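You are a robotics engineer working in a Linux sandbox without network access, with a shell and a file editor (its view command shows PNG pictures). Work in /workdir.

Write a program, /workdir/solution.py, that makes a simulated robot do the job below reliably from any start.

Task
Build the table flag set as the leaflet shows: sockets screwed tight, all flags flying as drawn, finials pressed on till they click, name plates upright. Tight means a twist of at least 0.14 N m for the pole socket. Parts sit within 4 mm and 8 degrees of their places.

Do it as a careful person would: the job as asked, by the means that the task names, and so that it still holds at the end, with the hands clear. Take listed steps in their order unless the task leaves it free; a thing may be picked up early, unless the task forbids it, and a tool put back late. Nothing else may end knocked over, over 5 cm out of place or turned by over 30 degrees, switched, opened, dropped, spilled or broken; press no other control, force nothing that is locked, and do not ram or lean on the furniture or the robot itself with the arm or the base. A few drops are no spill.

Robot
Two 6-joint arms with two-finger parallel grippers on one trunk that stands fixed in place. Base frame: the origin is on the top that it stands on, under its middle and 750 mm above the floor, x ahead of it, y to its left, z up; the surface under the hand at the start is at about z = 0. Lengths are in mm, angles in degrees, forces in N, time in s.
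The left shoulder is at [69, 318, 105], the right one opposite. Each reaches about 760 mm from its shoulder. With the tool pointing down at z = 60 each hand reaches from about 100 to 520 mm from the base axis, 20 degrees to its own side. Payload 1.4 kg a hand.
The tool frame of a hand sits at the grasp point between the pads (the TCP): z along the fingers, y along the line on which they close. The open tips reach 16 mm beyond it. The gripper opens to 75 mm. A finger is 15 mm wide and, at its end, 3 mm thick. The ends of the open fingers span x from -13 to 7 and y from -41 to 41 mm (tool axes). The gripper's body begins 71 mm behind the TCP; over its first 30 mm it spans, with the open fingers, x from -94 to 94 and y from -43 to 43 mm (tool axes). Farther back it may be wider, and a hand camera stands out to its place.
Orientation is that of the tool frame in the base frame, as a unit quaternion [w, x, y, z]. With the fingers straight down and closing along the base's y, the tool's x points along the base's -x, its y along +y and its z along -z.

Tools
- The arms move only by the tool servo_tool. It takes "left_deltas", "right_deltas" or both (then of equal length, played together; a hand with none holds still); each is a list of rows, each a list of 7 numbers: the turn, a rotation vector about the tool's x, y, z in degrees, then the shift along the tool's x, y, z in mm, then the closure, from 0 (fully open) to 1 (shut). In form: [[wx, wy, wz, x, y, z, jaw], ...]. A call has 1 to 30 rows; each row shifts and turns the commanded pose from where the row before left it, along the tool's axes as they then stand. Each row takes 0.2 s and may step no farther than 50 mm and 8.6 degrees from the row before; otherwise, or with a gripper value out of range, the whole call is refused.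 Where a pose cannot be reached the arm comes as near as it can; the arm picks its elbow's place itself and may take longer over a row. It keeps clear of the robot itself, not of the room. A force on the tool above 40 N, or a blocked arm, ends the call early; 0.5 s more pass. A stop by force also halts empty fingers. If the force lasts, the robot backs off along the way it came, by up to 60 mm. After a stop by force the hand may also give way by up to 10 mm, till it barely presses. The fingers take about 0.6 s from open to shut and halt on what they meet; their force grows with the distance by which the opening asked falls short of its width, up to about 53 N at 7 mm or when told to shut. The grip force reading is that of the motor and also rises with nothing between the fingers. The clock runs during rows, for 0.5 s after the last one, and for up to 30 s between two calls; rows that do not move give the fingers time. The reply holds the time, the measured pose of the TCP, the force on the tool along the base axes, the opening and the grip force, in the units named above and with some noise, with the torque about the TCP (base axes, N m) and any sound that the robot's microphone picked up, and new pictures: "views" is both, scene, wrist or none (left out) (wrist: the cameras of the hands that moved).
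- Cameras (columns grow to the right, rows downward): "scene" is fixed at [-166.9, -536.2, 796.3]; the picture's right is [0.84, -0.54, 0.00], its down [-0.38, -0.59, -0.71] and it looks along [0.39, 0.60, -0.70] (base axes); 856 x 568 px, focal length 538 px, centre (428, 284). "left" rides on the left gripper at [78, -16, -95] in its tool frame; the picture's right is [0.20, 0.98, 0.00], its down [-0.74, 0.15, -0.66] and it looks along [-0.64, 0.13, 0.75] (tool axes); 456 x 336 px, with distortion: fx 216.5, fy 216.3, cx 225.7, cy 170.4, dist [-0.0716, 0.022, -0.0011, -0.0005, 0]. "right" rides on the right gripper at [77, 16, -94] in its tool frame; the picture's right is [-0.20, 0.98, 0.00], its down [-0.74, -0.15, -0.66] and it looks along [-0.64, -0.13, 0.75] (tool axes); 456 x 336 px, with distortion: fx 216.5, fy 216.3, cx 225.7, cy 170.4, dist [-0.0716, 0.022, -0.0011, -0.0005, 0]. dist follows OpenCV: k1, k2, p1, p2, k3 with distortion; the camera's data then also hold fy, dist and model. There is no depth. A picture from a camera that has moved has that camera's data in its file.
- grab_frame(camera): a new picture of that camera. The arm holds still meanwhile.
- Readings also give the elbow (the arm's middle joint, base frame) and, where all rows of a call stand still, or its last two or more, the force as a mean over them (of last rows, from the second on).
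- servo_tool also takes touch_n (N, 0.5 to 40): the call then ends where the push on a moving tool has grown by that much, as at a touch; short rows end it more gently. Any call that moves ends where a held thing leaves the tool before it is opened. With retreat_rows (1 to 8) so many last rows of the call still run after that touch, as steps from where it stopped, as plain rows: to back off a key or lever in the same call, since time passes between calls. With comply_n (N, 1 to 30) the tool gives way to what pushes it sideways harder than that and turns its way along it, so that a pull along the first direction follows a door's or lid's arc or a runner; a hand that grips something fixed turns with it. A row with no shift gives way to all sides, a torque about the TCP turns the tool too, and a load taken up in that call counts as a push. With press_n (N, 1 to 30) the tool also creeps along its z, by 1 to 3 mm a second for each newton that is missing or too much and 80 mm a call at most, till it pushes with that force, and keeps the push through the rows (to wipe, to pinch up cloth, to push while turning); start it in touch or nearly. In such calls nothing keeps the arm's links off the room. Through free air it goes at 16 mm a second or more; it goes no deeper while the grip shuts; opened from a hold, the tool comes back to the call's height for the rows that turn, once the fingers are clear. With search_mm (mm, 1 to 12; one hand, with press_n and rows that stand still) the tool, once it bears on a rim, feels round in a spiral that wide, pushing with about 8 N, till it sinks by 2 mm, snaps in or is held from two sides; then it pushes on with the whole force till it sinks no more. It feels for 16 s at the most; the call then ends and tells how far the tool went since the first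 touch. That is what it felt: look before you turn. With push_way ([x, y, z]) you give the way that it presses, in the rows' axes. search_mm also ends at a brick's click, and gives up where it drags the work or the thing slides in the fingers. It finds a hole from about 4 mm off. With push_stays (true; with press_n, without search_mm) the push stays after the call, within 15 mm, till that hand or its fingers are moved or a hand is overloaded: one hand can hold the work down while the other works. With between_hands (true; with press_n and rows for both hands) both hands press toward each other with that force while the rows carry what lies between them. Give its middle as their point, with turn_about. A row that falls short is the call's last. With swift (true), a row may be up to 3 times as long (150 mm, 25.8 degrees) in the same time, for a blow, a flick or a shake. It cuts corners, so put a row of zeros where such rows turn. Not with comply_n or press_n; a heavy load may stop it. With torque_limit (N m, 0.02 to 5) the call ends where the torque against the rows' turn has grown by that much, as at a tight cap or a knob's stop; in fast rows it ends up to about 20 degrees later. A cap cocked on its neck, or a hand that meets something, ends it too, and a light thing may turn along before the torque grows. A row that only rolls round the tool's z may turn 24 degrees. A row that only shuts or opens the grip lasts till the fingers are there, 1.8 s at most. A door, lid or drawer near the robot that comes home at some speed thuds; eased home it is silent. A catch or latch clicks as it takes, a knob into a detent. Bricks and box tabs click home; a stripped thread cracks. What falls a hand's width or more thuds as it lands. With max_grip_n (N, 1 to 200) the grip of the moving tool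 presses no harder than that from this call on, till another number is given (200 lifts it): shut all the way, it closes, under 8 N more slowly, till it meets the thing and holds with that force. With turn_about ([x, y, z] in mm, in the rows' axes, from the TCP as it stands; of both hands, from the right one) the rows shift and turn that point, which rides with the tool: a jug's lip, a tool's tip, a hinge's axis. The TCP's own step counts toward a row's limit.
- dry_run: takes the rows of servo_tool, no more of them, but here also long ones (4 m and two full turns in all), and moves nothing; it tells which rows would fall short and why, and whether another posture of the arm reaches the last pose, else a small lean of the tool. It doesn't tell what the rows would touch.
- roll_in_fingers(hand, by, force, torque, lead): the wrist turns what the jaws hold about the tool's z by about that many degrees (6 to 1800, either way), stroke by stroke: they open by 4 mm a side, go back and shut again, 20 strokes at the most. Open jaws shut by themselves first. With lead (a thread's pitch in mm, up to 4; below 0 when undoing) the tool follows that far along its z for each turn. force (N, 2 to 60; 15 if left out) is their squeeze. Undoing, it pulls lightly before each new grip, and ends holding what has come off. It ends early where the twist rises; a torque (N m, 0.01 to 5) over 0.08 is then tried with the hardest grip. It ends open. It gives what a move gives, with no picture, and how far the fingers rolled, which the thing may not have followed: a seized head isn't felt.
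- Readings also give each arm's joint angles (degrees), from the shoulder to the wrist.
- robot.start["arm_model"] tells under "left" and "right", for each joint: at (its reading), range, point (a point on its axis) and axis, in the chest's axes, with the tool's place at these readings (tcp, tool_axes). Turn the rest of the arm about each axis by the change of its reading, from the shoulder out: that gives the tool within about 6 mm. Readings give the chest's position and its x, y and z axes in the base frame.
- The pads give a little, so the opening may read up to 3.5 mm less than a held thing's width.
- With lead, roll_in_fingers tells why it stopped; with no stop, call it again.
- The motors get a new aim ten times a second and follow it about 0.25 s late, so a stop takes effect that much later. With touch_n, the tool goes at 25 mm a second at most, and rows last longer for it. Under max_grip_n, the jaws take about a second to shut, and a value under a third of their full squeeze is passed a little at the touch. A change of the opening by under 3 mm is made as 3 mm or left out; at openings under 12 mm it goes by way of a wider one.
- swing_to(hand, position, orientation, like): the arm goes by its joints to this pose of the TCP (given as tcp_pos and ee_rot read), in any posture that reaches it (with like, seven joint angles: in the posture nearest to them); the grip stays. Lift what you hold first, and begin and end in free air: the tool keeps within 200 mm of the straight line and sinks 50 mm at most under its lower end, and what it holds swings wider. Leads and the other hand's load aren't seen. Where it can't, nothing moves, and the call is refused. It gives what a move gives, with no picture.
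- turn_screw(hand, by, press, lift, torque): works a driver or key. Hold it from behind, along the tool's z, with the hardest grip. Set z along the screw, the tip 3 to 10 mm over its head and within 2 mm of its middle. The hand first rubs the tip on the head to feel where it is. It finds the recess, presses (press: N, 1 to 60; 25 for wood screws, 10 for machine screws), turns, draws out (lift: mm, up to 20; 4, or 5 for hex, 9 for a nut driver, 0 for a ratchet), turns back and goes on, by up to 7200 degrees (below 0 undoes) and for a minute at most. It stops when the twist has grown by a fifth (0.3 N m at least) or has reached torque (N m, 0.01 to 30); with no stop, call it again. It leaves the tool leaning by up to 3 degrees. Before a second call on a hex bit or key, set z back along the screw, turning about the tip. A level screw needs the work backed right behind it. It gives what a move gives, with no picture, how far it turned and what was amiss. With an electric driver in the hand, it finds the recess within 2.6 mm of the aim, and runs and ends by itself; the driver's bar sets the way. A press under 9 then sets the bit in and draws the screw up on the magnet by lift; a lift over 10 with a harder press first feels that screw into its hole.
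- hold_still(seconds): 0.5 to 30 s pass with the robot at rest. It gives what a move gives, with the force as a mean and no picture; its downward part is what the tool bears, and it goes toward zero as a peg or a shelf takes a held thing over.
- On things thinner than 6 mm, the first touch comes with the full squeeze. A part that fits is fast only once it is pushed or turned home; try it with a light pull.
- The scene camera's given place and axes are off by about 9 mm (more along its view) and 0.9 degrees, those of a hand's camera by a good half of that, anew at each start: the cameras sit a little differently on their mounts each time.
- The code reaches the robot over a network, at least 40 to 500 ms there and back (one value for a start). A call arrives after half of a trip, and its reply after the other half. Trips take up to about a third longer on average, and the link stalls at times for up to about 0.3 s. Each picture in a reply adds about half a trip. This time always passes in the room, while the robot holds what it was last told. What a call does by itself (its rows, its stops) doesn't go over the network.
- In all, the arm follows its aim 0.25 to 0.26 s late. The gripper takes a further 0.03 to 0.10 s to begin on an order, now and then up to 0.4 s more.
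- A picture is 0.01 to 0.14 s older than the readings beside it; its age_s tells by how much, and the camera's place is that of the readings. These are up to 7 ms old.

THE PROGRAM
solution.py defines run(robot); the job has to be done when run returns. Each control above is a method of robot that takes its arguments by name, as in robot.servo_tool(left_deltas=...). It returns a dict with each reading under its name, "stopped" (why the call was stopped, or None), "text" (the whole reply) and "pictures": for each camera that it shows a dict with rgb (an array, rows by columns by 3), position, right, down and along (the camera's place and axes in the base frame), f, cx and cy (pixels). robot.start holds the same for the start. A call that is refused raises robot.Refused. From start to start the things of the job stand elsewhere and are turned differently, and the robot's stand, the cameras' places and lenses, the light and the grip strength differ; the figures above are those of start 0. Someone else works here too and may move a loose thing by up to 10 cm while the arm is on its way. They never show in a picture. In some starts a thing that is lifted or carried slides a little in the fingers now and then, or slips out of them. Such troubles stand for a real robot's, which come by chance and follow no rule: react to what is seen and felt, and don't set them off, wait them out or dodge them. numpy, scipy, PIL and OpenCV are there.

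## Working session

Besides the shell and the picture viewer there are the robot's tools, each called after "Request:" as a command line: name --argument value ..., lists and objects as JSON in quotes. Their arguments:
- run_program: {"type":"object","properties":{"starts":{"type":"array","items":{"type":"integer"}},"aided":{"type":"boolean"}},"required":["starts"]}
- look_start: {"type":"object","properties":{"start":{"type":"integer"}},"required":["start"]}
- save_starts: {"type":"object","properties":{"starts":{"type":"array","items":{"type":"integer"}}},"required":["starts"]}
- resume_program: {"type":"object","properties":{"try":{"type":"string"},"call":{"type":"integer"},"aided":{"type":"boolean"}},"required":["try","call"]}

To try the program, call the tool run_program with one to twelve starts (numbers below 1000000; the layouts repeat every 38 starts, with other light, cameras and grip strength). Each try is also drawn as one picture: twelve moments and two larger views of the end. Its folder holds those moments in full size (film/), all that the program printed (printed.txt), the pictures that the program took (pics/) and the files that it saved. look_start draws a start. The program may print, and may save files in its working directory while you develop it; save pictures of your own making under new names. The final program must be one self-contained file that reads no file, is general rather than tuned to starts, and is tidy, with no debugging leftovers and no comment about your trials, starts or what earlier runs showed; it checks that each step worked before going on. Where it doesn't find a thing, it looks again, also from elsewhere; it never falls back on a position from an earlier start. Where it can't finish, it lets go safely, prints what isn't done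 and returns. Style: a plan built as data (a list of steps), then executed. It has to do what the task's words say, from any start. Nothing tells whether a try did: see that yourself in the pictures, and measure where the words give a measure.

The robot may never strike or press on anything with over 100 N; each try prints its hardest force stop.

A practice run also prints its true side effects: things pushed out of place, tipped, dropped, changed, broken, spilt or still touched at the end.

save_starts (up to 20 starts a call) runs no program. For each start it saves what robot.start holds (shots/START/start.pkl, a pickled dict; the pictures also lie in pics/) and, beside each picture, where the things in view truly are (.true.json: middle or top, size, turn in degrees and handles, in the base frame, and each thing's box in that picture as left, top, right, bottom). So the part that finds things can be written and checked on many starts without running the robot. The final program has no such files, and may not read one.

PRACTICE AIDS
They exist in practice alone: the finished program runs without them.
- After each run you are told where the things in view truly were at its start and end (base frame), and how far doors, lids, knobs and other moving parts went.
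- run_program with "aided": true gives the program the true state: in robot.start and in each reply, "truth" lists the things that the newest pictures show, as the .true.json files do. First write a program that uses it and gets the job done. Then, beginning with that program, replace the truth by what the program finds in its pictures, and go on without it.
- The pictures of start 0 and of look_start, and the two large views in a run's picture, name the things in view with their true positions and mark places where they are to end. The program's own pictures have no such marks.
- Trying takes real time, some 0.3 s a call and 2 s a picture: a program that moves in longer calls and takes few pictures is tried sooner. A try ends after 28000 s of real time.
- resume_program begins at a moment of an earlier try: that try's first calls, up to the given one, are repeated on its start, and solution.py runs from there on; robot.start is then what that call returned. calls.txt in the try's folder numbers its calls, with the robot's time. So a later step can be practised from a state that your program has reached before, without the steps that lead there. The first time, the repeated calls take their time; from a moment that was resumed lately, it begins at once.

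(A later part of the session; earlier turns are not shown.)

Request:
run_program --starts '[7,12,18,25,34,36]' --aided true

```text
start 7: the program ran to its end; ended at 345 s after 146 calls; force stops 0; side effects: none; picture: runs/011_start7/film.png
truly, at the start (base frame, mm): flag set base middle [281.0, -149.0, 17.0], turned 178.0 degrees; flag pole middle [288.0, 165.0, 87.0], turned -90.0 degrees; chinese table flag middle [446.0, -571.0, 8.0], turned 90.0 degrees; flag pole middle [348.0, 165.0, 87.0], turned -90.0 degrees; office flag middle [92.0, -460.0, 4.0], turned 45.0 degrees; flag pole middle [408.0, 165.0, 87.0], turned -90.0 degrees; german table flag middle [320.0, -466.0, 37.0], turned 66.0 degrees; china name plate middle [315.0, -578.0, 25.0], turned -15.0 degrees; germany name plate middle [323.0, -544.0, 25.0], turned -15.0 degrees; pole socket middle [243.0, -8.0, 17.0], turned -166.0 degrees; finial middle [441.0, 198.0, 17.0], turned -19.0 degrees; pole socket middle [348.0, 25.0, 27.0], turned -90.0 degrees; finial middle [228.0, 166.0, 8.0], turned -61.0 degrees; pole socket middle [441.0, -43.0, 12.0], turned -84.0 degrees; finial middle [202.0, 60.0, 8.0], turned -1.0 degrees; yellow t-shirt middle [484.0, 354.0, 50.0], its own corners (two of the hem, then the upper outer ends) [[526.0, 449.0, 6.0], [508.0, 420.0, 6.0], [445.0, 451.0, 34.0], [458.0, 449.0, 8.0]], the middle of its top edge [462.0, 296.0, 84.0], 12% lying open
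truly, at the end (base frame, mm): flag set base middle [281.0, -149.0, 17.0], turned 178.0 degrees; flag pole middle [288.0, 165.0, 87.0], turned -90.0 degrees; chinese table flag middle [446.0, -571.0, 8.0], turned 90.0 degrees; flag pole middle [348.0, 165.0, 87.0], turned -90.0 degrees; office flag middle [92.0, -460.0, 4.0], turned 45.0 degrees; flag pole middle [408.0, 165.0, 87.0], turned -90.0 degrees; german table flag middle [320.0, -466.0, 37.0], turned 66.0 degrees; china name plate middle [315.0, -578.0, 25.0], turned -15.0 degrees; germany name plate middle [323.0, -544.0, 25.0], turned -15.0 degrees; pole socket middle [243.0, -8.0, 17.0], turned -166.0 degrees; finial middle [441.0, 198.0, 17.0], turned -19.0 degrees; finial middle [202.0, 60.0, 8.0], turned -1.0 degrees; flag board middle [337.0, -491.0, 21.0], turned -105.0 degrees; yellow lead middle [503.0, -585.0, 7.0]; blue lead middle [537.0, -615.0, 7.0]; yellow plug middle [503.0, -795.0, 11.0], turned 178.0 degrees
layout 7 /workdir/runs/011_start7
arms calibrated on 404 points, 0.37 pixels off
cpu 9.303563064 clock 131.4
left [2.98 0.55 0.15 1.03 1.87 2.28] [-0.15  0.02 -1.47  0.23 -0.24 -0.05] [0.97 1.06 1.01]
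right [ 1.49 -0.15 -1.38 -3.73 -2.05  4.54] [-0.49  0.05 -0.81  0.27 -0.04 -0.15] [1.07 1.13 1.04]
no camera gets to see the place
no camera gets to see the place
[[0.   1.46 1.13 0.69 1.42 0.47]
 [0.   2.77 0.85 0.58 0.55 1.26]
 [0.   4.33 0.75 0.74 0.65 0.82]
 [1.   3.66 0.54 0.95 1.17 0.22]
 [1.   3.7  0.74 1.66 0.73 0.81]
 [1.   3.74 1.75 1.38 1.25 1.83]
 [2.   2.08 1.07 0.85 1.26 1.32]
 [2.   3.75 2.02 0.81 1.83 2.43]
 [2.   6.33 4.86 4.08 1.05 0.45]]
clock 344.8 cpu 11.8659961

start 12: the program ran to its end; ended at 346 s after 148 calls; force stops 0; side effects: none; picture: runs/011_start12/film.png
truly, at the start (base frame, mm): flag set base middle [314.0, -47.0, 17.0], turned 1.0 degrees; flag pole middle [288.0, 365.0, 87.0], turned -90.0 degrees; chinese table flag middle [469.0, -216.0, 13.0], turned 117.0 degrees; flag pole middle [348.0, 365.0, 87.0], turned -90.0 degrees; office flag middle [204.0, -203.0, 8.0], turned -123.0 degrees; flag pole middle [408.0, 365.0, 87.0], turned -90.0 degrees; german table flag middle [386.0, -271.0, 12.0], turned -160.0 degrees; china name plate middle [336.0, -379.0, 25.0], turned -4.0 degrees; germany name plate middle [339.0, -344.0, 25.0], turned -4.0 degrees; pole socket middle [454.0, 223.0, 17.0], turned 3.0 degrees; finial middle [255.0, 363.0, 16.0], turned -69.0 degrees; pole socket middle [474.0, 333.0, 12.0], turned -7.0 degrees; finial middle [463.0, 404.0, 8.0], turned 95.0 degrees; pole socket middle [388.0, 245.0, 20.0], turned -49.0 degrees; finial middle [234.0, 210.0, 8.0], turned -141.0 degrees; pole board middle [348.0, 295.0, 18.0], turned -90.0 degrees
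truly, at the end (base frame, mm): flag set base middle [314.0, -47.0, 17.0], turned 1.0 degrees; flag pole middle [288.0, 365.0, 87.0], turned -90.0 degrees; chinese table flag middle [469.0, -216.0, 13.0], turned 117.0 degrees; flag pole middle [348.0, 365.0, 87.0], turned -90.0 degrees; office flag middle [204.0, -203.0, 8.0], turned -123.0 degrees; flag pole middle [408.0, 365.0, 87.0], turned -90.0 degrees; german table flag middle [386.0, -271.0, 12.0], turned -160.0 degrees; china name plate middle [336.0, -379.0, 25.0], turned -4.0 degrees; germany name plate middle [339.0, -344.0, 25.0], turned -4.0 degrees; pole socket middle [454.0, 223.0, 17.0], turned 3.0 degrees; finial middle [255.0, 363.0, 16.0], turned -69.0 degrees; pole socket middle [474.0, 333.0, 12.0], turned -7.0 degrees; finial middle [463.0, 404.0, 8.0], turned 95.0 degrees; pole socket middle [388.0, 245.0, 20.0], turned -49.0 degrees; finial middle [234.0, 210.0, 8.0], turned -141.0 degrees; flag board middle [343.0, -289.0, 21.0], turned -94.0 degrees
layout 12 /workdir/runs/011_start12
arms calibrated on 470 points, 0.30 pixels off
cpu 9.620676377 clock 130.2
left [ 0.46  0.19 -0.43  1.68 -0.64  2.29] [-0.41 -0.03 -0.39  0.35 -0.61  0.16] [1.06 1.16 1.18]
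right [ 0.46 -0.21  0.38 -0.79 -0.85  1.97] [-0.13  0.   -1.4   0.17  0.17  0.03] [1.08 1.15 1.12]
no camera gets to see the place
no camera gets to see the place
no camera gets to see the place
[[0.   1.57 1.05 0.39 1.73 1.03]
 [0.   1.8  1.86 1.18 0.88 1.64]
 [0.   3.   1.19 0.43 1.31 0.74]
 [1.   0.69 0.84 0.52 1.19 1.58]
 [1.   1.56 1.34 0.58 0.42 0.38]
 [1.   1.62 0.99 0.93 0.95 0.62]
 [2.   1.18 0.56 0.41 0.3  0.41]
 [2.   2.28 0.87 0.5  1.1  1.06]
 [2.   2.4  1.01 0.67 0.68 0.77]]
clock 346.2 cpu 12.250059627

start 18: the program ran to its end; ended at 428 s after 162 calls; force stops 0; side effects: none; picture: runs/011_start18/film.png
truly, at the start (base frame, mm): flag set base middle [318.0, 9.0, 17.0], turned -168.0 degrees; flag pole middle [288.0, 365.0, 87.0], turned -90.0 degrees; chinese table flag middle [472.0, -322.0, 13.0], turned -127.0 degrees; flag pole middle [348.0, 365.0, 87.0], turned -90.0 degrees; office flag middle [308.0, -306.0, 16.0], turned -179.0 degrees; flag pole middle [408.0, 365.0, 87.0], turned -90.0 degrees; german table flag middle [348.0, -252.0, 37.0], turned -89.0 degrees; china name plate middle [348.0, -385.0, 25.0], turned 0.0 degrees; germany name plate middle [348.0, -350.0, 25.0], turned 0.0 degrees; pole socket middle [218.0, 254.0, 12.0], turned 126.0 degrees; finial middle [304.0, 331.0, 16.0], turned 129.0 degrees; pole socket middle [437.0, 140.0, 14.0], turned 64.0 degrees; finial middle [350.0, 195.0, 16.0], turned 178.0 degrees; pole socket middle [351.0, 251.0, 22.0], turned -177.0 degrees; finial middle [269.0, 194.0, 16.0], turned 56.0 degrees; pole board middle [348.0, 295.0, 18.0], turned -90.0 degrees
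truly, at the end (base frame, mm): flag set base middle [318.0, 9.0, 17.0], turned -168.0 degrees; flag pole middle [288.0, 365.0, 87.0], turned -90.0 degrees; chinese table flag middle [472.0, -322.0, 13.0], turned -127.0 degrees; flag pole middle [348.0, 365.0, 87.0], turned -90.0 degrees; office flag middle [308.0, -306.0, 16.0], turned -179.0 degrees; flag pole middle [408.0, 365.0, 87.0], turned -90.0 degrees; german table flag middle [348.0, -252.0, 37.0], turned -89.0 degrees; china name plate middle [348.0, -385.0, 25.0], turned 0.0 degrees; germany name plate middle [348.0, -350.0, 25.0], turned 0.0 degrees; pole socket middle [218.0, 254.0, 12.0], turned 126.0 degrees; finial middle [304.0, 331.0, 16.0], turned 129.0 degrees; pole socket middle [437.0, 140.0, 14.0], turned 64.0 degrees; finial middle [350.0, 195.0, 16.0], turned 178.0 degrees; pole socket middle [351.0, 251.0, 22.0], turned -177.0 degrees; finial middle [269.0, 194.0, 16.0], turned 56.0 degrees; flag board middle [348.0, -295.0, 21.0], turned -90.0 degrees
layout 18 /workdir/runs/011_start18
arms calibrated on 431 points, 0.31 pixels off
cpu 8.888371568 clock 147.6
left [-0.99  0.12  0.02  1.19 -0.39  2.82] [ 0.   -0.05 -0.84  0.29 -0.06  0.28] [0.97 0.99 0.94]
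right [-1.28  0.27  0.52  3.4  -1.5  -0.07] [-0.03 -0.01 -0.16 -0.2  -0.04  0.05] [0.8  0.82 0.77]
[[0.   0.49 0.68 1.18 0.68 1.55]
 [0.   1.02 1.43 0.59 0.21 2.16]
 [0.   2.68 1.35 1.51 0.71 1.15]
 [0.   4.4  1.66 1.16 0.74 0.49]
 [1.   0.89 0.54 0.69 1.04 0.59]
 [1.   1.76 0.99 1.86 1.13 0.59]
 [1.   2.37 1.48 2.98 2.37 1.02]
 [2.   0.86 0.63 0.28 0.26 0.49]
 [2.   1.17 0.8  1.83 0.91 0.7 ]
 [2.   3.55 2.68 0.82 0.56 0.55]]
clock 428.1 cpu 11.650790231

start 25: the program ran to its end; ended at 302 s after 129 calls; force stops 0; side effects: none; picture: runs/011_start25/film.png
truly, at the start (base frame, mm): flag set base middle [250.0, 120.0, 17.0], turned -155.0 degrees; flag pole middle [238.0, 465.0, 87.0], turned -90.0 degrees; chinese table flag middle [206.0, -112.0, 37.0], turned 147.0 degrees; flag pole middle [298.0, 465.0, 87.0], turned -90.0 degrees; office flag middle [330.0, -300.0, 29.0], turned 3.0 degrees; flag pole middle [358.0, 465.0, 87.0], turned -90.0 degrees; german table flag middle [221.0, -184.0, 12.0], turned -59.0 degrees; china name plate middle [292.0, -272.0, 25.0], turned 8.0 degrees; germany name plate middle [287.0, -238.0, 25.0], turned 8.0 degrees; pole socket middle [341.0, 502.0, 21.0], turned -4.0 degrees; finial middle [244.0, 519.0, 8.0], turned 90.0 degrees; pole socket middle [185.0, 514.0, 14.0], turned 135.0 degrees; finial middle [245.0, 306.0, 17.0], turned 87.0 degrees; pole socket middle [431.0, 321.0, 12.0], turned -3.0 degrees; finial middle [353.0, 262.0, 9.0], turned -37.0 degrees; yellow lead middle [453.0, -285.0, 7.0]
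truly, at the end (base frame, mm): flag set base middle [250.0, 120.0, 17.0], turned -155.0 degrees; flag pole middle [238.0, 465.0, 87.0], turned -90.0 degrees; chinese table flag middle [206.0, -112.0, 37.0], turned 147.0 degrees; flag pole middle [298.0, 465.0, 87.0], turned -90.0 degrees; office flag middle [330.0, -300.0, 29.0], turned 3.0 degrees; flag pole middle [358.0, 465.0, 87.0], turned -90.0 degrees; german table flag middle [221.0, -184.0, 12.0], turned -59.0 degrees; china name plate middle [292.0, -272.0, 25.0], turned 8.0 degrees; germany name plate middle [287.0, -238.0, 25.0], turned 8.0 degrees; pole socket middle [341.0, 502.0, 21.0], turned -4.0 degrees; finial middle [244.0, 519.0, 8.0], turned 90.0 degrees; pole socket middle [185.0, 514.0, 14.0], turned 135.0 degrees; finial middle [245.0, 306.0, 17.0], turned 87.0 degrees; pole socket middle [431.0, 321.0, 12.0], turned -3.0 degrees; finial middle [353.0, 262.0, 9.0], turned -37.0 degrees; flag board middle [279.0, -183.0, 21.0], turned -82.0 degrees
layout 25 /workdir/runs/011_start25
arms calibrated on 431 points, 0.35 pixels off
cpu 10.96596307 clock 134.3
left [ 0.28  0.34 -0.57  0.08  0.86 -0.36] [ 0.2   0.07 -1.01 -0.44 -0.11 -0.34] [1.14 1.18 1.04]
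right [-0.38  0.37  0.02  0.19 -1.25  0.57] [-0.26  0.   -1.29  0.04 -0.19  0.01] [1.15 1.23 1.16]
no camera gets to see the place
no camera gets to see the place
no camera gets to see the place
no camera gets to see the place
the left arm can't reach that far
[[0.   0.4  1.25 0.58 1.49 0.88]
 [0.   0.67 1.36 0.76 0.33 0.79]
 [0.   1.15 0.81 0.72 0.16 0.79]
 [1.   0.74 0.56 0.25 0.79 1.05]
 [1.   1.77 0.77 0.09 1.14 0.69]
 [2.   0.72 2.08 0.4  0.98 0.86]
 [2.   1.98 1.88 0.95 0.74 0.58]]
clock 302.3 cpu 12.997027611

start 34: the program ran to its end; ended at 374 s after 143 calls; force stops 0; side effects: none; picture: runs/011_start34/film.png
truly, at the start (base frame, mm): flag set base middle [316.0, 24.0, 17.0], turned 12.0 degrees; flag pole middle [288.0, 415.0, 87.0], turned -90.0 degrees; chinese table flag middle [415.0, -273.0, 37.0], turned -4.0 degrees; flag pole middle [348.0, 415.0, 87.0], turned -90.0 degrees; office flag middle [412.0, -106.0, 34.0], turned 55.0 degrees; flag pole middle [408.0, 415.0, 87.0], turned -90.0 degrees; german table flag middle [328.0, -205.0, 37.0], turned -88.0 degrees; china name plate middle [333.0, -338.0, 25.0], turned 2.0 degrees; germany name plate middle [331.0, -303.0, 25.0], turned 2.0 degrees; pole socket middle [491.0, 463.0, 13.0], turned -113.0 degrees; finial middle [385.0, 223.0, 8.0], turned -137.0 degrees; pole socket middle [209.0, 357.0, 12.0], turned 152.0 degrees; finial middle [313.0, 380.0, 16.0], turned 7.0 degrees; pole socket middle [332.0, 314.0, 22.0], turned 59.0 degrees; finial middle [355.0, 257.0, 16.0], turned -27.0 degrees; flag board middle [329.0, -248.0, 21.0], turned -88.0 degrees
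truly, at the end (base frame, mm): flag set base middle [316.0, 24.0, 17.0], turned 12.0 degrees; flag pole middle [288.0, 415.0, 87.0], turned -90.0 degrees; chinese table flag middle [415.0, -273.0, 37.0], turned -4.0 degrees; flag pole middle [348.0, 415.0, 87.0], turned -90.0 degrees; office flag middle [412.0, -106.0, 34.0], turned 55.0 degrees; flag pole middle [408.0, 415.0, 87.0], turned -90.0 degrees; german table flag middle [328.0, -205.0, 37.0], turned -88.0 degrees; china name plate middle [333.0, -338.0, 25.0], turned 2.0 degrees; germany name plate middle [331.0, -303.0, 25.0], turned 2.0 degrees; pole socket middle [491.0, 463.0, 13.0], turned -113.0 degrees; finial middle [385.0, 223.0, 8.0], turned -137.0 degrees; pole socket middle [209.0, 357.0, 12.0], turned 152.0 degrees; finial middle [313.0, 380.0, 16.0], turned 7.0 degrees; pole socket middle [332.0, 314.0, 22.0], turned 59.0 degrees; finial middle [355.0, 257.0, 16.0], turned -27.0 degrees; flag board middle [329.0, -248.0, 21.0], turned -88.0 degrees
layout 34 /workdir/runs/011_start34
arms calibrated on 448 points, 0.33 pixels off
cpu 9.805267448 clock 154.8
left [ 1.53  0.02 -0.67  3.25  1.74 -0.32] [-0.51 -0.   -0.8  -0.09 -0.02  0.01] [1.01 1.01 1.01]
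right [ 0.29  0.68 -0.39 -0.33 -3.63  2.11] [-0.44 -0.01 -0.31  0.04 -0.06  0.1 ] [0.77 0.84 0.88]
no camera gets to see the place
no camera gets to see the place
[[0.   1.05 1.41 0.78 1.14 0.54]
 [0.   1.46 0.29 0.41 0.46 1.11]
 [0.   2.66 1.13 0.79 1.15 0.31]
 [1.   1.72 1.07 0.73 0.51 0.67]
 [1.   3.29 1.48 0.99 0.56 2.21]
 [1.   3.33 1.1  0.67 1.25 0.29]
 [2.   0.99 0.67 0.78 0.98 0.83]
 [2.   1.34 1.05 0.44 1.05 0.28]
 [2.   1.62 0.7  1.21 0.77 0.39]]
clock 373.6 cpu 12.142662239

start 36: the program ran to its end; ended at 386 s after 152 calls; force stops 0; side effects: none; picture: runs/011_start36/film.png
truly, at the start (base frame, mm): flag set base middle [259.0, 25.0, 17.0], turned -10.0 degrees; flag pole middle [238.0, 365.0, 87.0], turned -90.0 degrees; chinese table flag middle [352.0, -257.0, 16.0], turned 139.0 degrees; flag pole middle [298.0, 365.0, 87.0], turned -90.0 degrees; office flag middle [277.0, -309.0, 15.0], turned -8.0 degrees; flag pole middle [358.0, 365.0, 87.0], turned -90.0 degrees; german table flag middle [279.0, -267.0, 16.0], turned 164.0 degrees; china name plate middle [283.0, -385.0, 25.0], turned -8.0 degrees; germany name plate middle [288.0, -350.0, 25.0], turned -8.0 degrees; pole socket middle [379.0, 233.0, 20.0], turned 132.0 degrees; finial middle [258.0, 333.0, 16.0], turned 179.0 degrees; pole socket middle [191.0, 415.0, 12.0], turned 94.0 degrees; finial middle [206.0, 206.0, 16.0], turned 119.0 degrees; pole socket middle [406.0, 353.0, 16.0], turned -12.0 degrees; finial middle [179.0, 325.0, 8.0], turned 175.0 degrees; pole board middle [298.0, 295.0, 18.0], turned -90.0 degrees
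truly, at the end (base frame, mm): flag set base middle [259.0, 25.0, 17.0], turned -10.0 degrees; flag pole middle [238.0, 365.0, 87.0], turned -90.0 degrees; chinese table flag middle [352.0, -257.0, 16.0], turned 139.0 degrees; flag pole middle [298.0, 365.0, 87.0], turned -90.0 degrees; office flag middle [277.0, -309.0, 15.0], turned -8.0 degrees; flag pole middle [358.0, 365.0, 87.0], turned -90.0 degrees; german table flag middle [279.0, -267.0, 16.0], turned 164.0 degrees; china name plate middle [283.0, -385.0, 25.0], turned -8.0 degrees; germany name plate middle [288.0, -350.0, 25.0], turned -8.0 degrees; pole socket middle [379.0, 233.0, 20.0], turned 132.0 degrees; finial middle [258.0, 333.0, 16.0], turned 179.0 degrees; pole socket middle [191.0, 415.0, 12.0], turned 94.0 degrees; finial middle [206.0, 206.0, 16.0], turned 119.0 degrees; pole socket middle [406.0, 353.0, 16.0], turned -12.0 degrees; finial middle [179.0, 325.0, 8.0], turned 175.0 degrees; flag board middle [296.0, -296.0, 21.0], turned -98.0 degrees
layout 36 /workdir/runs/011_start36
arms calibrated on 504 points, 0.35 pixels off
cpu 10.283813322999999 clock 143.8
left [-1.49 -0.36 -1.03 -2.   -1.09  0.15] [-0.03 -0.01 -1.43 -0.05  0.14  0.07] [0.99 1.06 1.03]
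right [-1.15  0.22 -0.87  1.39  0.05 -2.75] [-0.1  -0.01 -1.3  -0.12 -0.2  -0.01] [1.04 1.06 1.01]
no camera gets to see the place
no camera gets to see the place
[[0.   1.19 1.   0.34 1.51 0.48]
 [0.   1.83 0.9  2.03 0.43 2.4 ]
 [0.   2.63 1.13 0.23 0.73 2.02]
 [1.   0.66 4.47 0.48 1.36 2.33]
 [1.   1.16 1.39 0.99 1.03 1.81]
 [1.   1.9  1.67 0.52 0.95 0.93]
 [2.   0.77 1.09 1.53 0.17 0.99]
 [2.   2.4  2.53 6.73 1.63 2.03]
 [2.   2.73 2.53 0.7  1.12 0.93]]
clock 386.0 cpu 12.759740568
```

```bash
cd /workdir
python - <<'E'
s=open('src/e_calibration.py').read()
s=s.replace('''[0.14, 0.06, 0.02, 0.03, 0.04, 0.02] + [0] * 12, float)''','''[0.13, 0.05, 0.02, 0.04, 0.06, 0.04] + [0] * 8 + [-0.9, 0, 0, 0])''')
s=s.replace('''self.zero, self.bending, self.play, foot, camera = np.split(values, 5)''','''self.zero, self.bending, self.play, foot, hand = np.split(values, 5)''')
s=s.replace('''        self.camera = shift(z=TIP) @ twist(camera) @ shift(z=-TIP) @ mount
''','''        self.tool = TOOL @ shift(*hand[:3])
        self.camera = shift(z=TIP) @ twist(np.r_[0, 0, 0, hand[3:]]) @ shift(z=-TIP) @ mount
''').replace("errors of the arm's foot and camera","errors of the arm's foot and hand")
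s=s.replace("links(b.root, b.true_joints(read[own], way[own], weight[own]))[:, 6]","links(b.root, b.true_joints(read[own], way[own], weight[own]), b.tool)[:, 6]")
open('src/e_calibration.py','w').write(s)
s=open('src/a_geometry.py').read()
s=s.replace("def links(root, q):","def links(root, q, tool=TOOL):").replace("[T @ TOOL]","[T @ tool]").replace("def solve_joints(root, tool):","def solve_joints(root, goal, tool=TOOL):").replace("@ tool @ inverse(TOOL)","@ goal @ inverse(tool)")
open('src/a_geometry.py','w').write(s)
s=open('src/f_arm.py').read()
s=s.replace("return links(self.build.root, q)","return links(self.build.root, q, self.build.tool)").replace("solve_joints(self.build.root, tool)","solve_joints(self.build.root, tool, self.build.tool)")
open('src/f_arm.py','w').write(s)
E
cat >> lg.py <<'E'
RUNS=['010_start1','010_start3']+['011_start%d'%k for k in (7,12,18,25,34,36)]
def place(v,B):
    b=B[0 if v.side>0 else 1]; v.tool=links(b.root,b.true_joints(v.read,v.way),b.tool)[6]; v.camera=v.tool@b.camera; v.covers=gripper_pieces(v.tool,v.width)
def calibrated(run):
    import os
    L=load(run); V=[unpack(d) for d in L['views']]; f=f'/workdir/v/B_{run}.pkl'
    if not os.path.exists(f):
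        B=[Build(s,find_mount(s,[v for v in V[:28] if v.side==s])) for s in (1,-1)]
        for v in V: place(v,B)
        B,P,m=fit_builds(B,V[:28]); pickle.dump(([(b.side,b.mount,b.values) for b in B],P),open(f,'wb'))
    b,P=pickle.load(open(f,'rb')); B=[Build(*a) for a in b]
    for v in V: place(v,B)
    for s in (1,-1):
        g=np.float32(table_gains([v for v in V[:28] if v.side==s]))
        for v in V:
            if v.side==s: v.gains=g
    return V,L['truth'],P,B
def sees(v,p,m=3):
    l=carry(inverse(v.camera),[p])[0]; u=to_pixels(l)
    return l[2]>40 and (np.abs(u-CENTRE)<CENTRE-12).all() and v.open_area(m)[int(u[1]),int(u[0])]
def crop(v,p,half,n=150):
    l=carry(inverse(v.camera),[p])[0]; c=to_pixels(l); h=half*FOCAL/l[2]; s=n/(2*h)
    im=np.clip(v.rgb*v.gains,0,255).astype(np.uint8)[...,::-1]
    return cv2.rotate(cv2.warpAffine(im,np.array([[s,0,-(c[0]-h)*s],[0,s,-(c[1]-h)*s]]),(n,n),flags=cv2.INTER_CUBIC),cv2.ROTATE_180)
E
cat > t8.py <<'E'
from lg import *
from mont import mont
ims={'socket':[],'finial':[]}; vals=[]
for run in RUNS:
    V,T,P,B=calibrated(run); vals+=[b.values for b in B]
    for k in ims:
        c=[]
        for t in T:
            if k in t['name']:
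                p=np.array(t['centre']); w=sorted([v for v in V if sees(v,p,12)],key=lambda v:length(v.camera[:3,3]-p))
                if w: c.append((length(w[0].camera[:3,3]-p),crop(w[0],p,28 if k=='socket' else 20,170)))
        ims[k]+=[i for _,i in sorted(c,key=lambda a:a[0])[:2]]
print(np.mean(vals,0),np.std(vals,0))
cv2.imwrite('v/a.png',mont(ims['socket']+ims['finial'],8))
E
time python t8.py
```

```text
[ 0.15  0.18 -0.38  0.11 -0.66  0.86  0.    0.04  0.1   0.2   0.81  0.06  0.14  0.02  0.02  0.05  0.06  0.05 -0.03 -0.    0.   -0.03 -0.01  0.   -0.15  0.   -1.16  0.05 -0.1   0.  ] [1.26 0.3  0.56 2.12 1.53 1.78 0.   0.02 0.06 0.08 0.28 0.11 0.02 0.05 0.01 0.03 0.04 0.03 0.11 1.85 0.42 0.15 0.2  0.   0.25 0.03 0.46 0.21 0.25 0.18]
real	0m48.209s
user	1m7.012s
sys	0m2.015s
```

View /workdir/v/a.png

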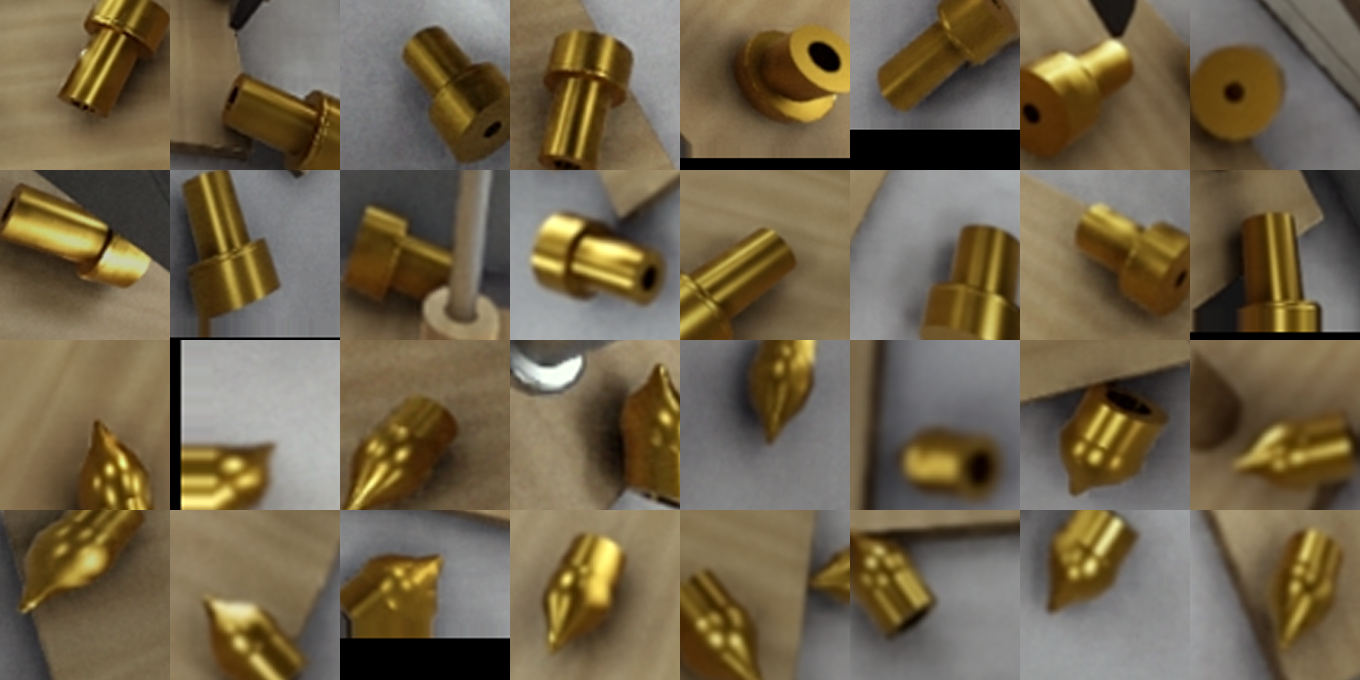

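```bash
cd /workdir; ls; wc -l src/*.py
```

```text
S.py
__pycache__
ba.py
build.py
cal0.py
dev.py
dv.py
fit.py
kin.py
lg.py
mont.py
old
pics
runs
sfm.py
shapefit.py
shots
show.py
solution.py
src
start0
t3.py
t4.py
t5.py
t6.py
t7.py
t8.py
t_finger.py
t_finger2.py
t_post.py
truth.py
v
x1.py
xlib.py
  149 src/a_geometry.py
  110 src/b_shapes.py
   14 src/c_colours.py
  196 src/d_vision.py
  176 src/e_calibration.py
  174 src/f_arm.py
   91 src/g_planning.py
   14 src/h_parts.py
  151 src/i_cell.py
 1075 total
```

```bash
cd /workdir; cat src/a_geometry.py src/b_shapes.py src/c_colours.py
```

```text
import copy
import itertools
from dataclasses import dataclass

import cv2
import numpy as np
from scipy import sparse
from scipy.sparse import csgraph
from scipy.spatial import ConvexHull
from scipy.spatial.transform import Rotation

cv2.setNumThreads(1)
X, Y, Z = 0, 1, 2
UP = np.array([0.0, 0.0, 1.0])


class Trouble(Exception):
    """An attempt went wrong in a way that a fresh look and another attempt may mend."""


# ---------------------------------------------------------------- poses
# Poses are 4 x 4 matrices, in mm and degrees; these helpers also take stacks of them.

def pose(rotation=np.eye(3), position=(0, 0, 0)):
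    rotation, position = np.asarray(rotation, float), np.asarray(position, float)
    out = np.zeros(np.broadcast_shapes(rotation.shape[:-2], position.shape[:-1]) + (4, 4))
    out[..., :3, :3], out[..., :3, 3], out[..., 3, 3] = rotation, position, 1
    return out


def shift(x=0.0, y=0.0, z=0.0):
    return pose(position=np.stack(np.broadcast_arrays(x, y, z), -1))


def turn(axis, degrees):
    angle = np.radians(degrees)
    i, j = (axis + 1) % 3, (axis + 2) % 3
    out = np.zeros(np.shape(angle) + (4, 4))
    out[..., i, i] = out[..., j, j] = np.cos(angle)
    out[..., j, i], out[..., i, j] = np.sin(angle), -np.sin(angle)
    out[..., axis, axis] = out[..., 3, 3] = 1
    return out


def twist(vector):
    """The pose made of a shift and a rotation vector."""
    vector = np.asarray(vector, float)
    return pose(Rotation.from_rotvec(vector[..., 3:], degrees=True).as_matrix(), vector[..., :3])


def untwist(T):
    return np.concatenate([T[..., :3, 3], Rotation.from_matrix(T[..., :3, :3]).as_rotvec(degrees=True)], -1)


def inverse(T):
    back = np.swapaxes(T[..., :3, :3], -1, -2)
    return pose(back, -(back @ T[..., :3, 3:])[..., 0])


def carry(T, points):
    """Points of a pose's own frame, in the frame that the pose is given in."""
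    return np.asarray(points, float) @ np.swapaxes(T[..., :3, :3], -1, -2) + T[..., None, :3, 3]


def nudge(T, vector):
    """The pose shifted along the outer axes and turned about them, round its own origin."""
    step = twist(vector)
    return pose(step[..., :3, :3] @ T[..., :3, :3], T[..., :3, 3] + step[..., :3, 3])


def offset(T, origin):
    """The nudge that leads from origin to T."""
    return untwist(pose(T[..., :3, :3] @ np.swapaxes(origin[..., :3, :3], -1, -2), T[..., :3, 3] - origin[..., :3, 3]))


def length(vector):
    return np.linalg.norm(vector, axis=-1)


def unit(vector):
    return vector / np.maximum(length(vector), 1e-9)[..., None]


def wrap(degrees):
    return (degrees + 180) % 360 - 180


def heading(T, axis=X):
    return np.degrees(np.arctan2(T[..., 1, axis], T[..., 0, axis]))


def lean(T):
    """The angle between a pose's z and the vertical."""
    return np.degrees(np.arccos(np.clip(T[..., 2, 2], -1, 1)))


def grid(*axes):
    """Every combination of the given values, as one flat array per axis."""
    return [a.ravel() for a in np.meshgrid(*axes, indexing="ij")]


# ---------------------------------------------------------------- kinematics

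SIDES = {"left": 1, "right": -1}
UPPER_ARM, FOREARM, ELBOW_STEP, WRIST = 264.0, 245.0, 60.0, 74.0
JOINT_AXES = (Z, Y, Y, Y, X, Z)
JOINT_STEPS = (shift(z=105), shift(x=20), shift(z=UPPER_ARM), shift(-ELBOW_STEP, 0, FOREARM), shift(z=WRIST), shift())
TOOL = shift(44, 0, 166.3)
JOINT_LOW = np.array([-148, -88, 2, -88, -82, -118.0])
JOINT_HIGH = np.array([148, 118, 175, 88, 82, 118.0])


def links(root, q, tool=TOOL):
    """The frames of the six links and of the tool, for joint angles q."""
    q, frames, T = np.asarray(q, float), [], root
    for k in range(6):
        T = T @ JOINT_STEPS[k] @ turn(JOINT_AXES[k], q[..., k])
        frames.append(T)
    return np.stack(frames + [T @ tool], -3)


def solve_joints(root, goal, tool=TOOL):
    """The joint angles that give a tool pose, elbow up; NaN where it is too far."""
    T = inverse(root @ JOINT_STEPS[0]) @ goal @ inverse(tool)
    swing = np.arctan2(T[..., 1, 3], T[..., 0, 3])
    T = turn(Z, -np.degrees(swing)) @ T
    pitch = (np.arctan2(T[..., 0, 2], T[..., 2, 2]) + 1) % (2 * np.pi) - 1
    out = T[..., 0, 3] - JOINT_STEPS[1][0, 3] - WRIST * np.sin(pitch)
    up = T[..., 2, 3] - WRIST * np.cos(pitch)
    a, b = UPPER_ARM, np.hypot(FOREARM, ELBOW_STEP)
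    cosine = (out ** 2 + up ** 2 - a ** 2 - b ** 2) / (2 * a * b)
    bend = np.arccos(np.where(np.abs(cosine) < 0.985, cosine, np.nan))
    shoulder = np.arctan2(out, up) - np.arctan2(b * np.sin(bend), a + b * np.cos(bend))
    elbow = bend + np.arctan2(ELBOW_STEP, FOREARM)
    return np.degrees(np.stack([swing, shoulder, elbow, pitch - shoulder - elbow,
                                -np.arcsin(np.clip(T[..., 1, 2], -1, 1)), np.arctan2(T[..., 1, 0], T[..., 1, 1])], -1))


def joint_torques(frames, points, force):
    """The torques (N m) that a force at a point puts on the six joints."""
    axes = np.stack([frames[..., k, :3, axis] for k, axis in enumerate(JOINT_AXES)], -2)
    return (np.cross(points[..., None, :] - frames[..., :6, :3, 3], force) * axes).sum(-1) / 1000


def weight_torques(q):
    frames = links(np.eye(4), q)
    masses = ((1, 1.3, (0, 0, 132)), (2, 0.95, (-30, 0, 122)), (3, 0.46, (0, 0, 37)), (4, 0.35, (0, 0, 0)), (5, 0.75, (5, 0, 65)))
    return sum(joint_torques(frames, carry(frames[..., link, :, :], [middle])[..., 0, :], -9.81 * mass * UP) * (np.arange(6) <= link)
               for link, mass, middle in masses)


# ---------------------------------------------------------------- shapes

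class Solid:
    """A convex piece of a thing, with the colour that the cameras should see on it."""

    def __init__(self, corners, colour=None):
        self.corners, self.colour = np.asarray(corners, float), colour
        planes = ConvexHull(self.corners).equations
        self.planes = planes[np.unique(planes.round(3), axis=0, return_index=True)[1]]
        self.low, self.high = self.corners.min(0), self.corners.max(0)
        self.middle = (self.low + self.high) / 2
        self.radius = length(self.corners - self.middle).max()

    def distance(self, points):
        """The distance of points from the piece, a little short near its edges; below 0 inside."""
        return (points @ self.planes[:, :3].T + self.planes[:, 3]).max(-1)

    def entry(self, eye, rays):
        """How far along each ray the piece begins; infinite where the ray misses it."""
        rate = rays @ self.planes[:, :3].T
        reach = -(self.planes[:, :3] @ eye + self.planes[:, 3]) / np.where(np.abs(rate) < 1e-9, 1e-9, rate)
        first, last = np.where(rate < 0, reach, 0).max(-1), np.where(rate < 0, np.inf, reach).min(-1)
        return np.where(first < last, first, np.inf)

    def balls(self):
        """Spheres (x, y, z, radius) that fill the piece's box."""
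        half = (self.high - self.low) / 2
        radius = half.min()
        spans = [np.linspace(-h + radius, h - radius, int(np.ceil(2 * (h - radius) / max(1.5 * radius, 9) - 0.2)) + 1) for h in half]
        centres = np.column_stack(grid(*spans)) + self.middle
        return np.column_stack([centres, np.full(len(centres), radius)])


def box(xs, ys, zs, colour=None):
    return Solid(np.column_stack(grid(xs, ys, zs)), colour)


def lathe(profile, colour=None, at=(0, 0)):
    """A round piece from (height, radius) pairs."""
    angles = np.radians(np.arange(0, 360, 20))
    return Solid([(at[0] + 1.01 * r * np.cos(a), at[1] + 1.01 * r * np.sin(a), z) for z, r in profile for a in angles], colour)


@dataclass(eq=False)
class Thing:
    name: str
    solids: list
    pose: np.ndarray

    def pieces(self):
        return [(solid, self.pose) for solid in self.solids]

    def bounds(self):
        corners = carry(self.pose, np.concatenate([solid.corners for solid in self.solids]))
        return corners.min(0), corners.max(0)

    def middle(self):
        return np.mean(self.bounds(), 0)

    def balls(self):
        return np.concatenate([solid.balls() for solid in self.solids])

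    def distance(self, points):
        local = carry(inverse(self.pose), points)
        return np.min([solid.distance(local) for solid in self.solids], 0)


# ---------------------------------------------------------------- the robot's own shape

OPENING, TIP = 75.0, 15.7
# A finger's cross-sections in tool axes: z, front x, back x, thickness.
FINGER = np.array([(TIP, 5.8, -5.6, 2.7), (-11.5, 6, -28.5, 7.4), (-38, 6, -47, 18.5), (-50, 6, -90, 23), (-62, 6, -92, 23)])
FINGER_PIECES = {side: [Solid([(x, side * y, z) for z, front, back, thick in FINGER[k:k + 2] for x in (front, back) for y in (0, thick)], "grip")
                        for k in range(4)] for side in (1, -1)}
PALM = box((-94, 13), (-45, 45), (-105, -52))


def finger_balls():
    balls = []
    for z, count in ((14.3, 4), (10, 4), (5, 4), (0, 4), (-6, 5), (-13, 5), (-21, 4), (-30, 4), (-40, 4), (-54, 6)):
        front, back, thick = (np.interp(-z, -FINGER[:, 0], FINGER[:, k]) for k in (1, 2, 3))
        balls += [(x, thick / 2, z, thick / 2) for x in np.linspace(front - thick / 2, back + thick / 2, count)]
    return np.array(balls)


FINGER_BALLS = finger_balls()
FINGER_HULL = np.array([(-5, 0, 0, 22), (-25, 0, -35, 38)])
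HAND_BALLS = np.array([(x, y, -73, 14) for x in (-82, -56, -30, -4) for y in (-31, -10, 10, 31)]
                      + [(-83, y, -100, 14) for y in (-25, 0, 25)] + [(-44, 0, z, 32) for z in (-100, -130, -165)]
                      + [(x, 0, -122 + (x + 15) / 8, 13) for x in (-5, 15, 35, 55, 70)])
LINK_BALLS = (np.array([(0, 0, -75, 50), (5, 0, -35, 46), (20, 0, 0, 48)]),
              np.array([(0, 0, z, 38) for z in (50, 95, 140, 185, 225)] + [(0, 0, 264, 48)]),
              np.array([(-35, 0, 35, 42)] + [(-60, 0, z, 33) for z in (75, 115, 155, 195)] + [(-60, 0, 245, 38)]),
              np.array([(0, 0, 74, 34), (-58, 0, 74, 40), (-45, 0, 35, 30)]))


def moved_balls(T, balls):
    centres = carry(T, balls[:, :3])
    return np.concatenate([centres, np.broadcast_to(balls[:, 3:], centres.shape[:-1] + (1,))], -1)


def gripper_balls(side, width):
    fingers = FINGER_BALLS + (0, width / 2, 0, 0)
    return np.concatenate([fingers, fingers * (1, -1, 1, 1), HAND_BALLS, [(88, -18 * side, -107, 24)]])


def gripper_pieces(tool, width):
    return [(PALM, tool)] + [(piece, tool @ shift(y=side * width / 2)) for side in (1, -1) for piece in FINGER_PIECES[side]]


# ---------------------------------------------------------------- colours
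# Each gives how well balanced RGB values (the table is about 150, 150, 150) go with a material, from 0 to 1.

def ramp(value, none, full):
    return np.clip((value - none) / (full - none), 0, 1)


def grip(rgb):
    return ramp(rgb.max(-1), 95, 60) * ramp(np.ptp(rgb, axis=-1), 35, 18)


COLOURS = {"grip": grip}
```

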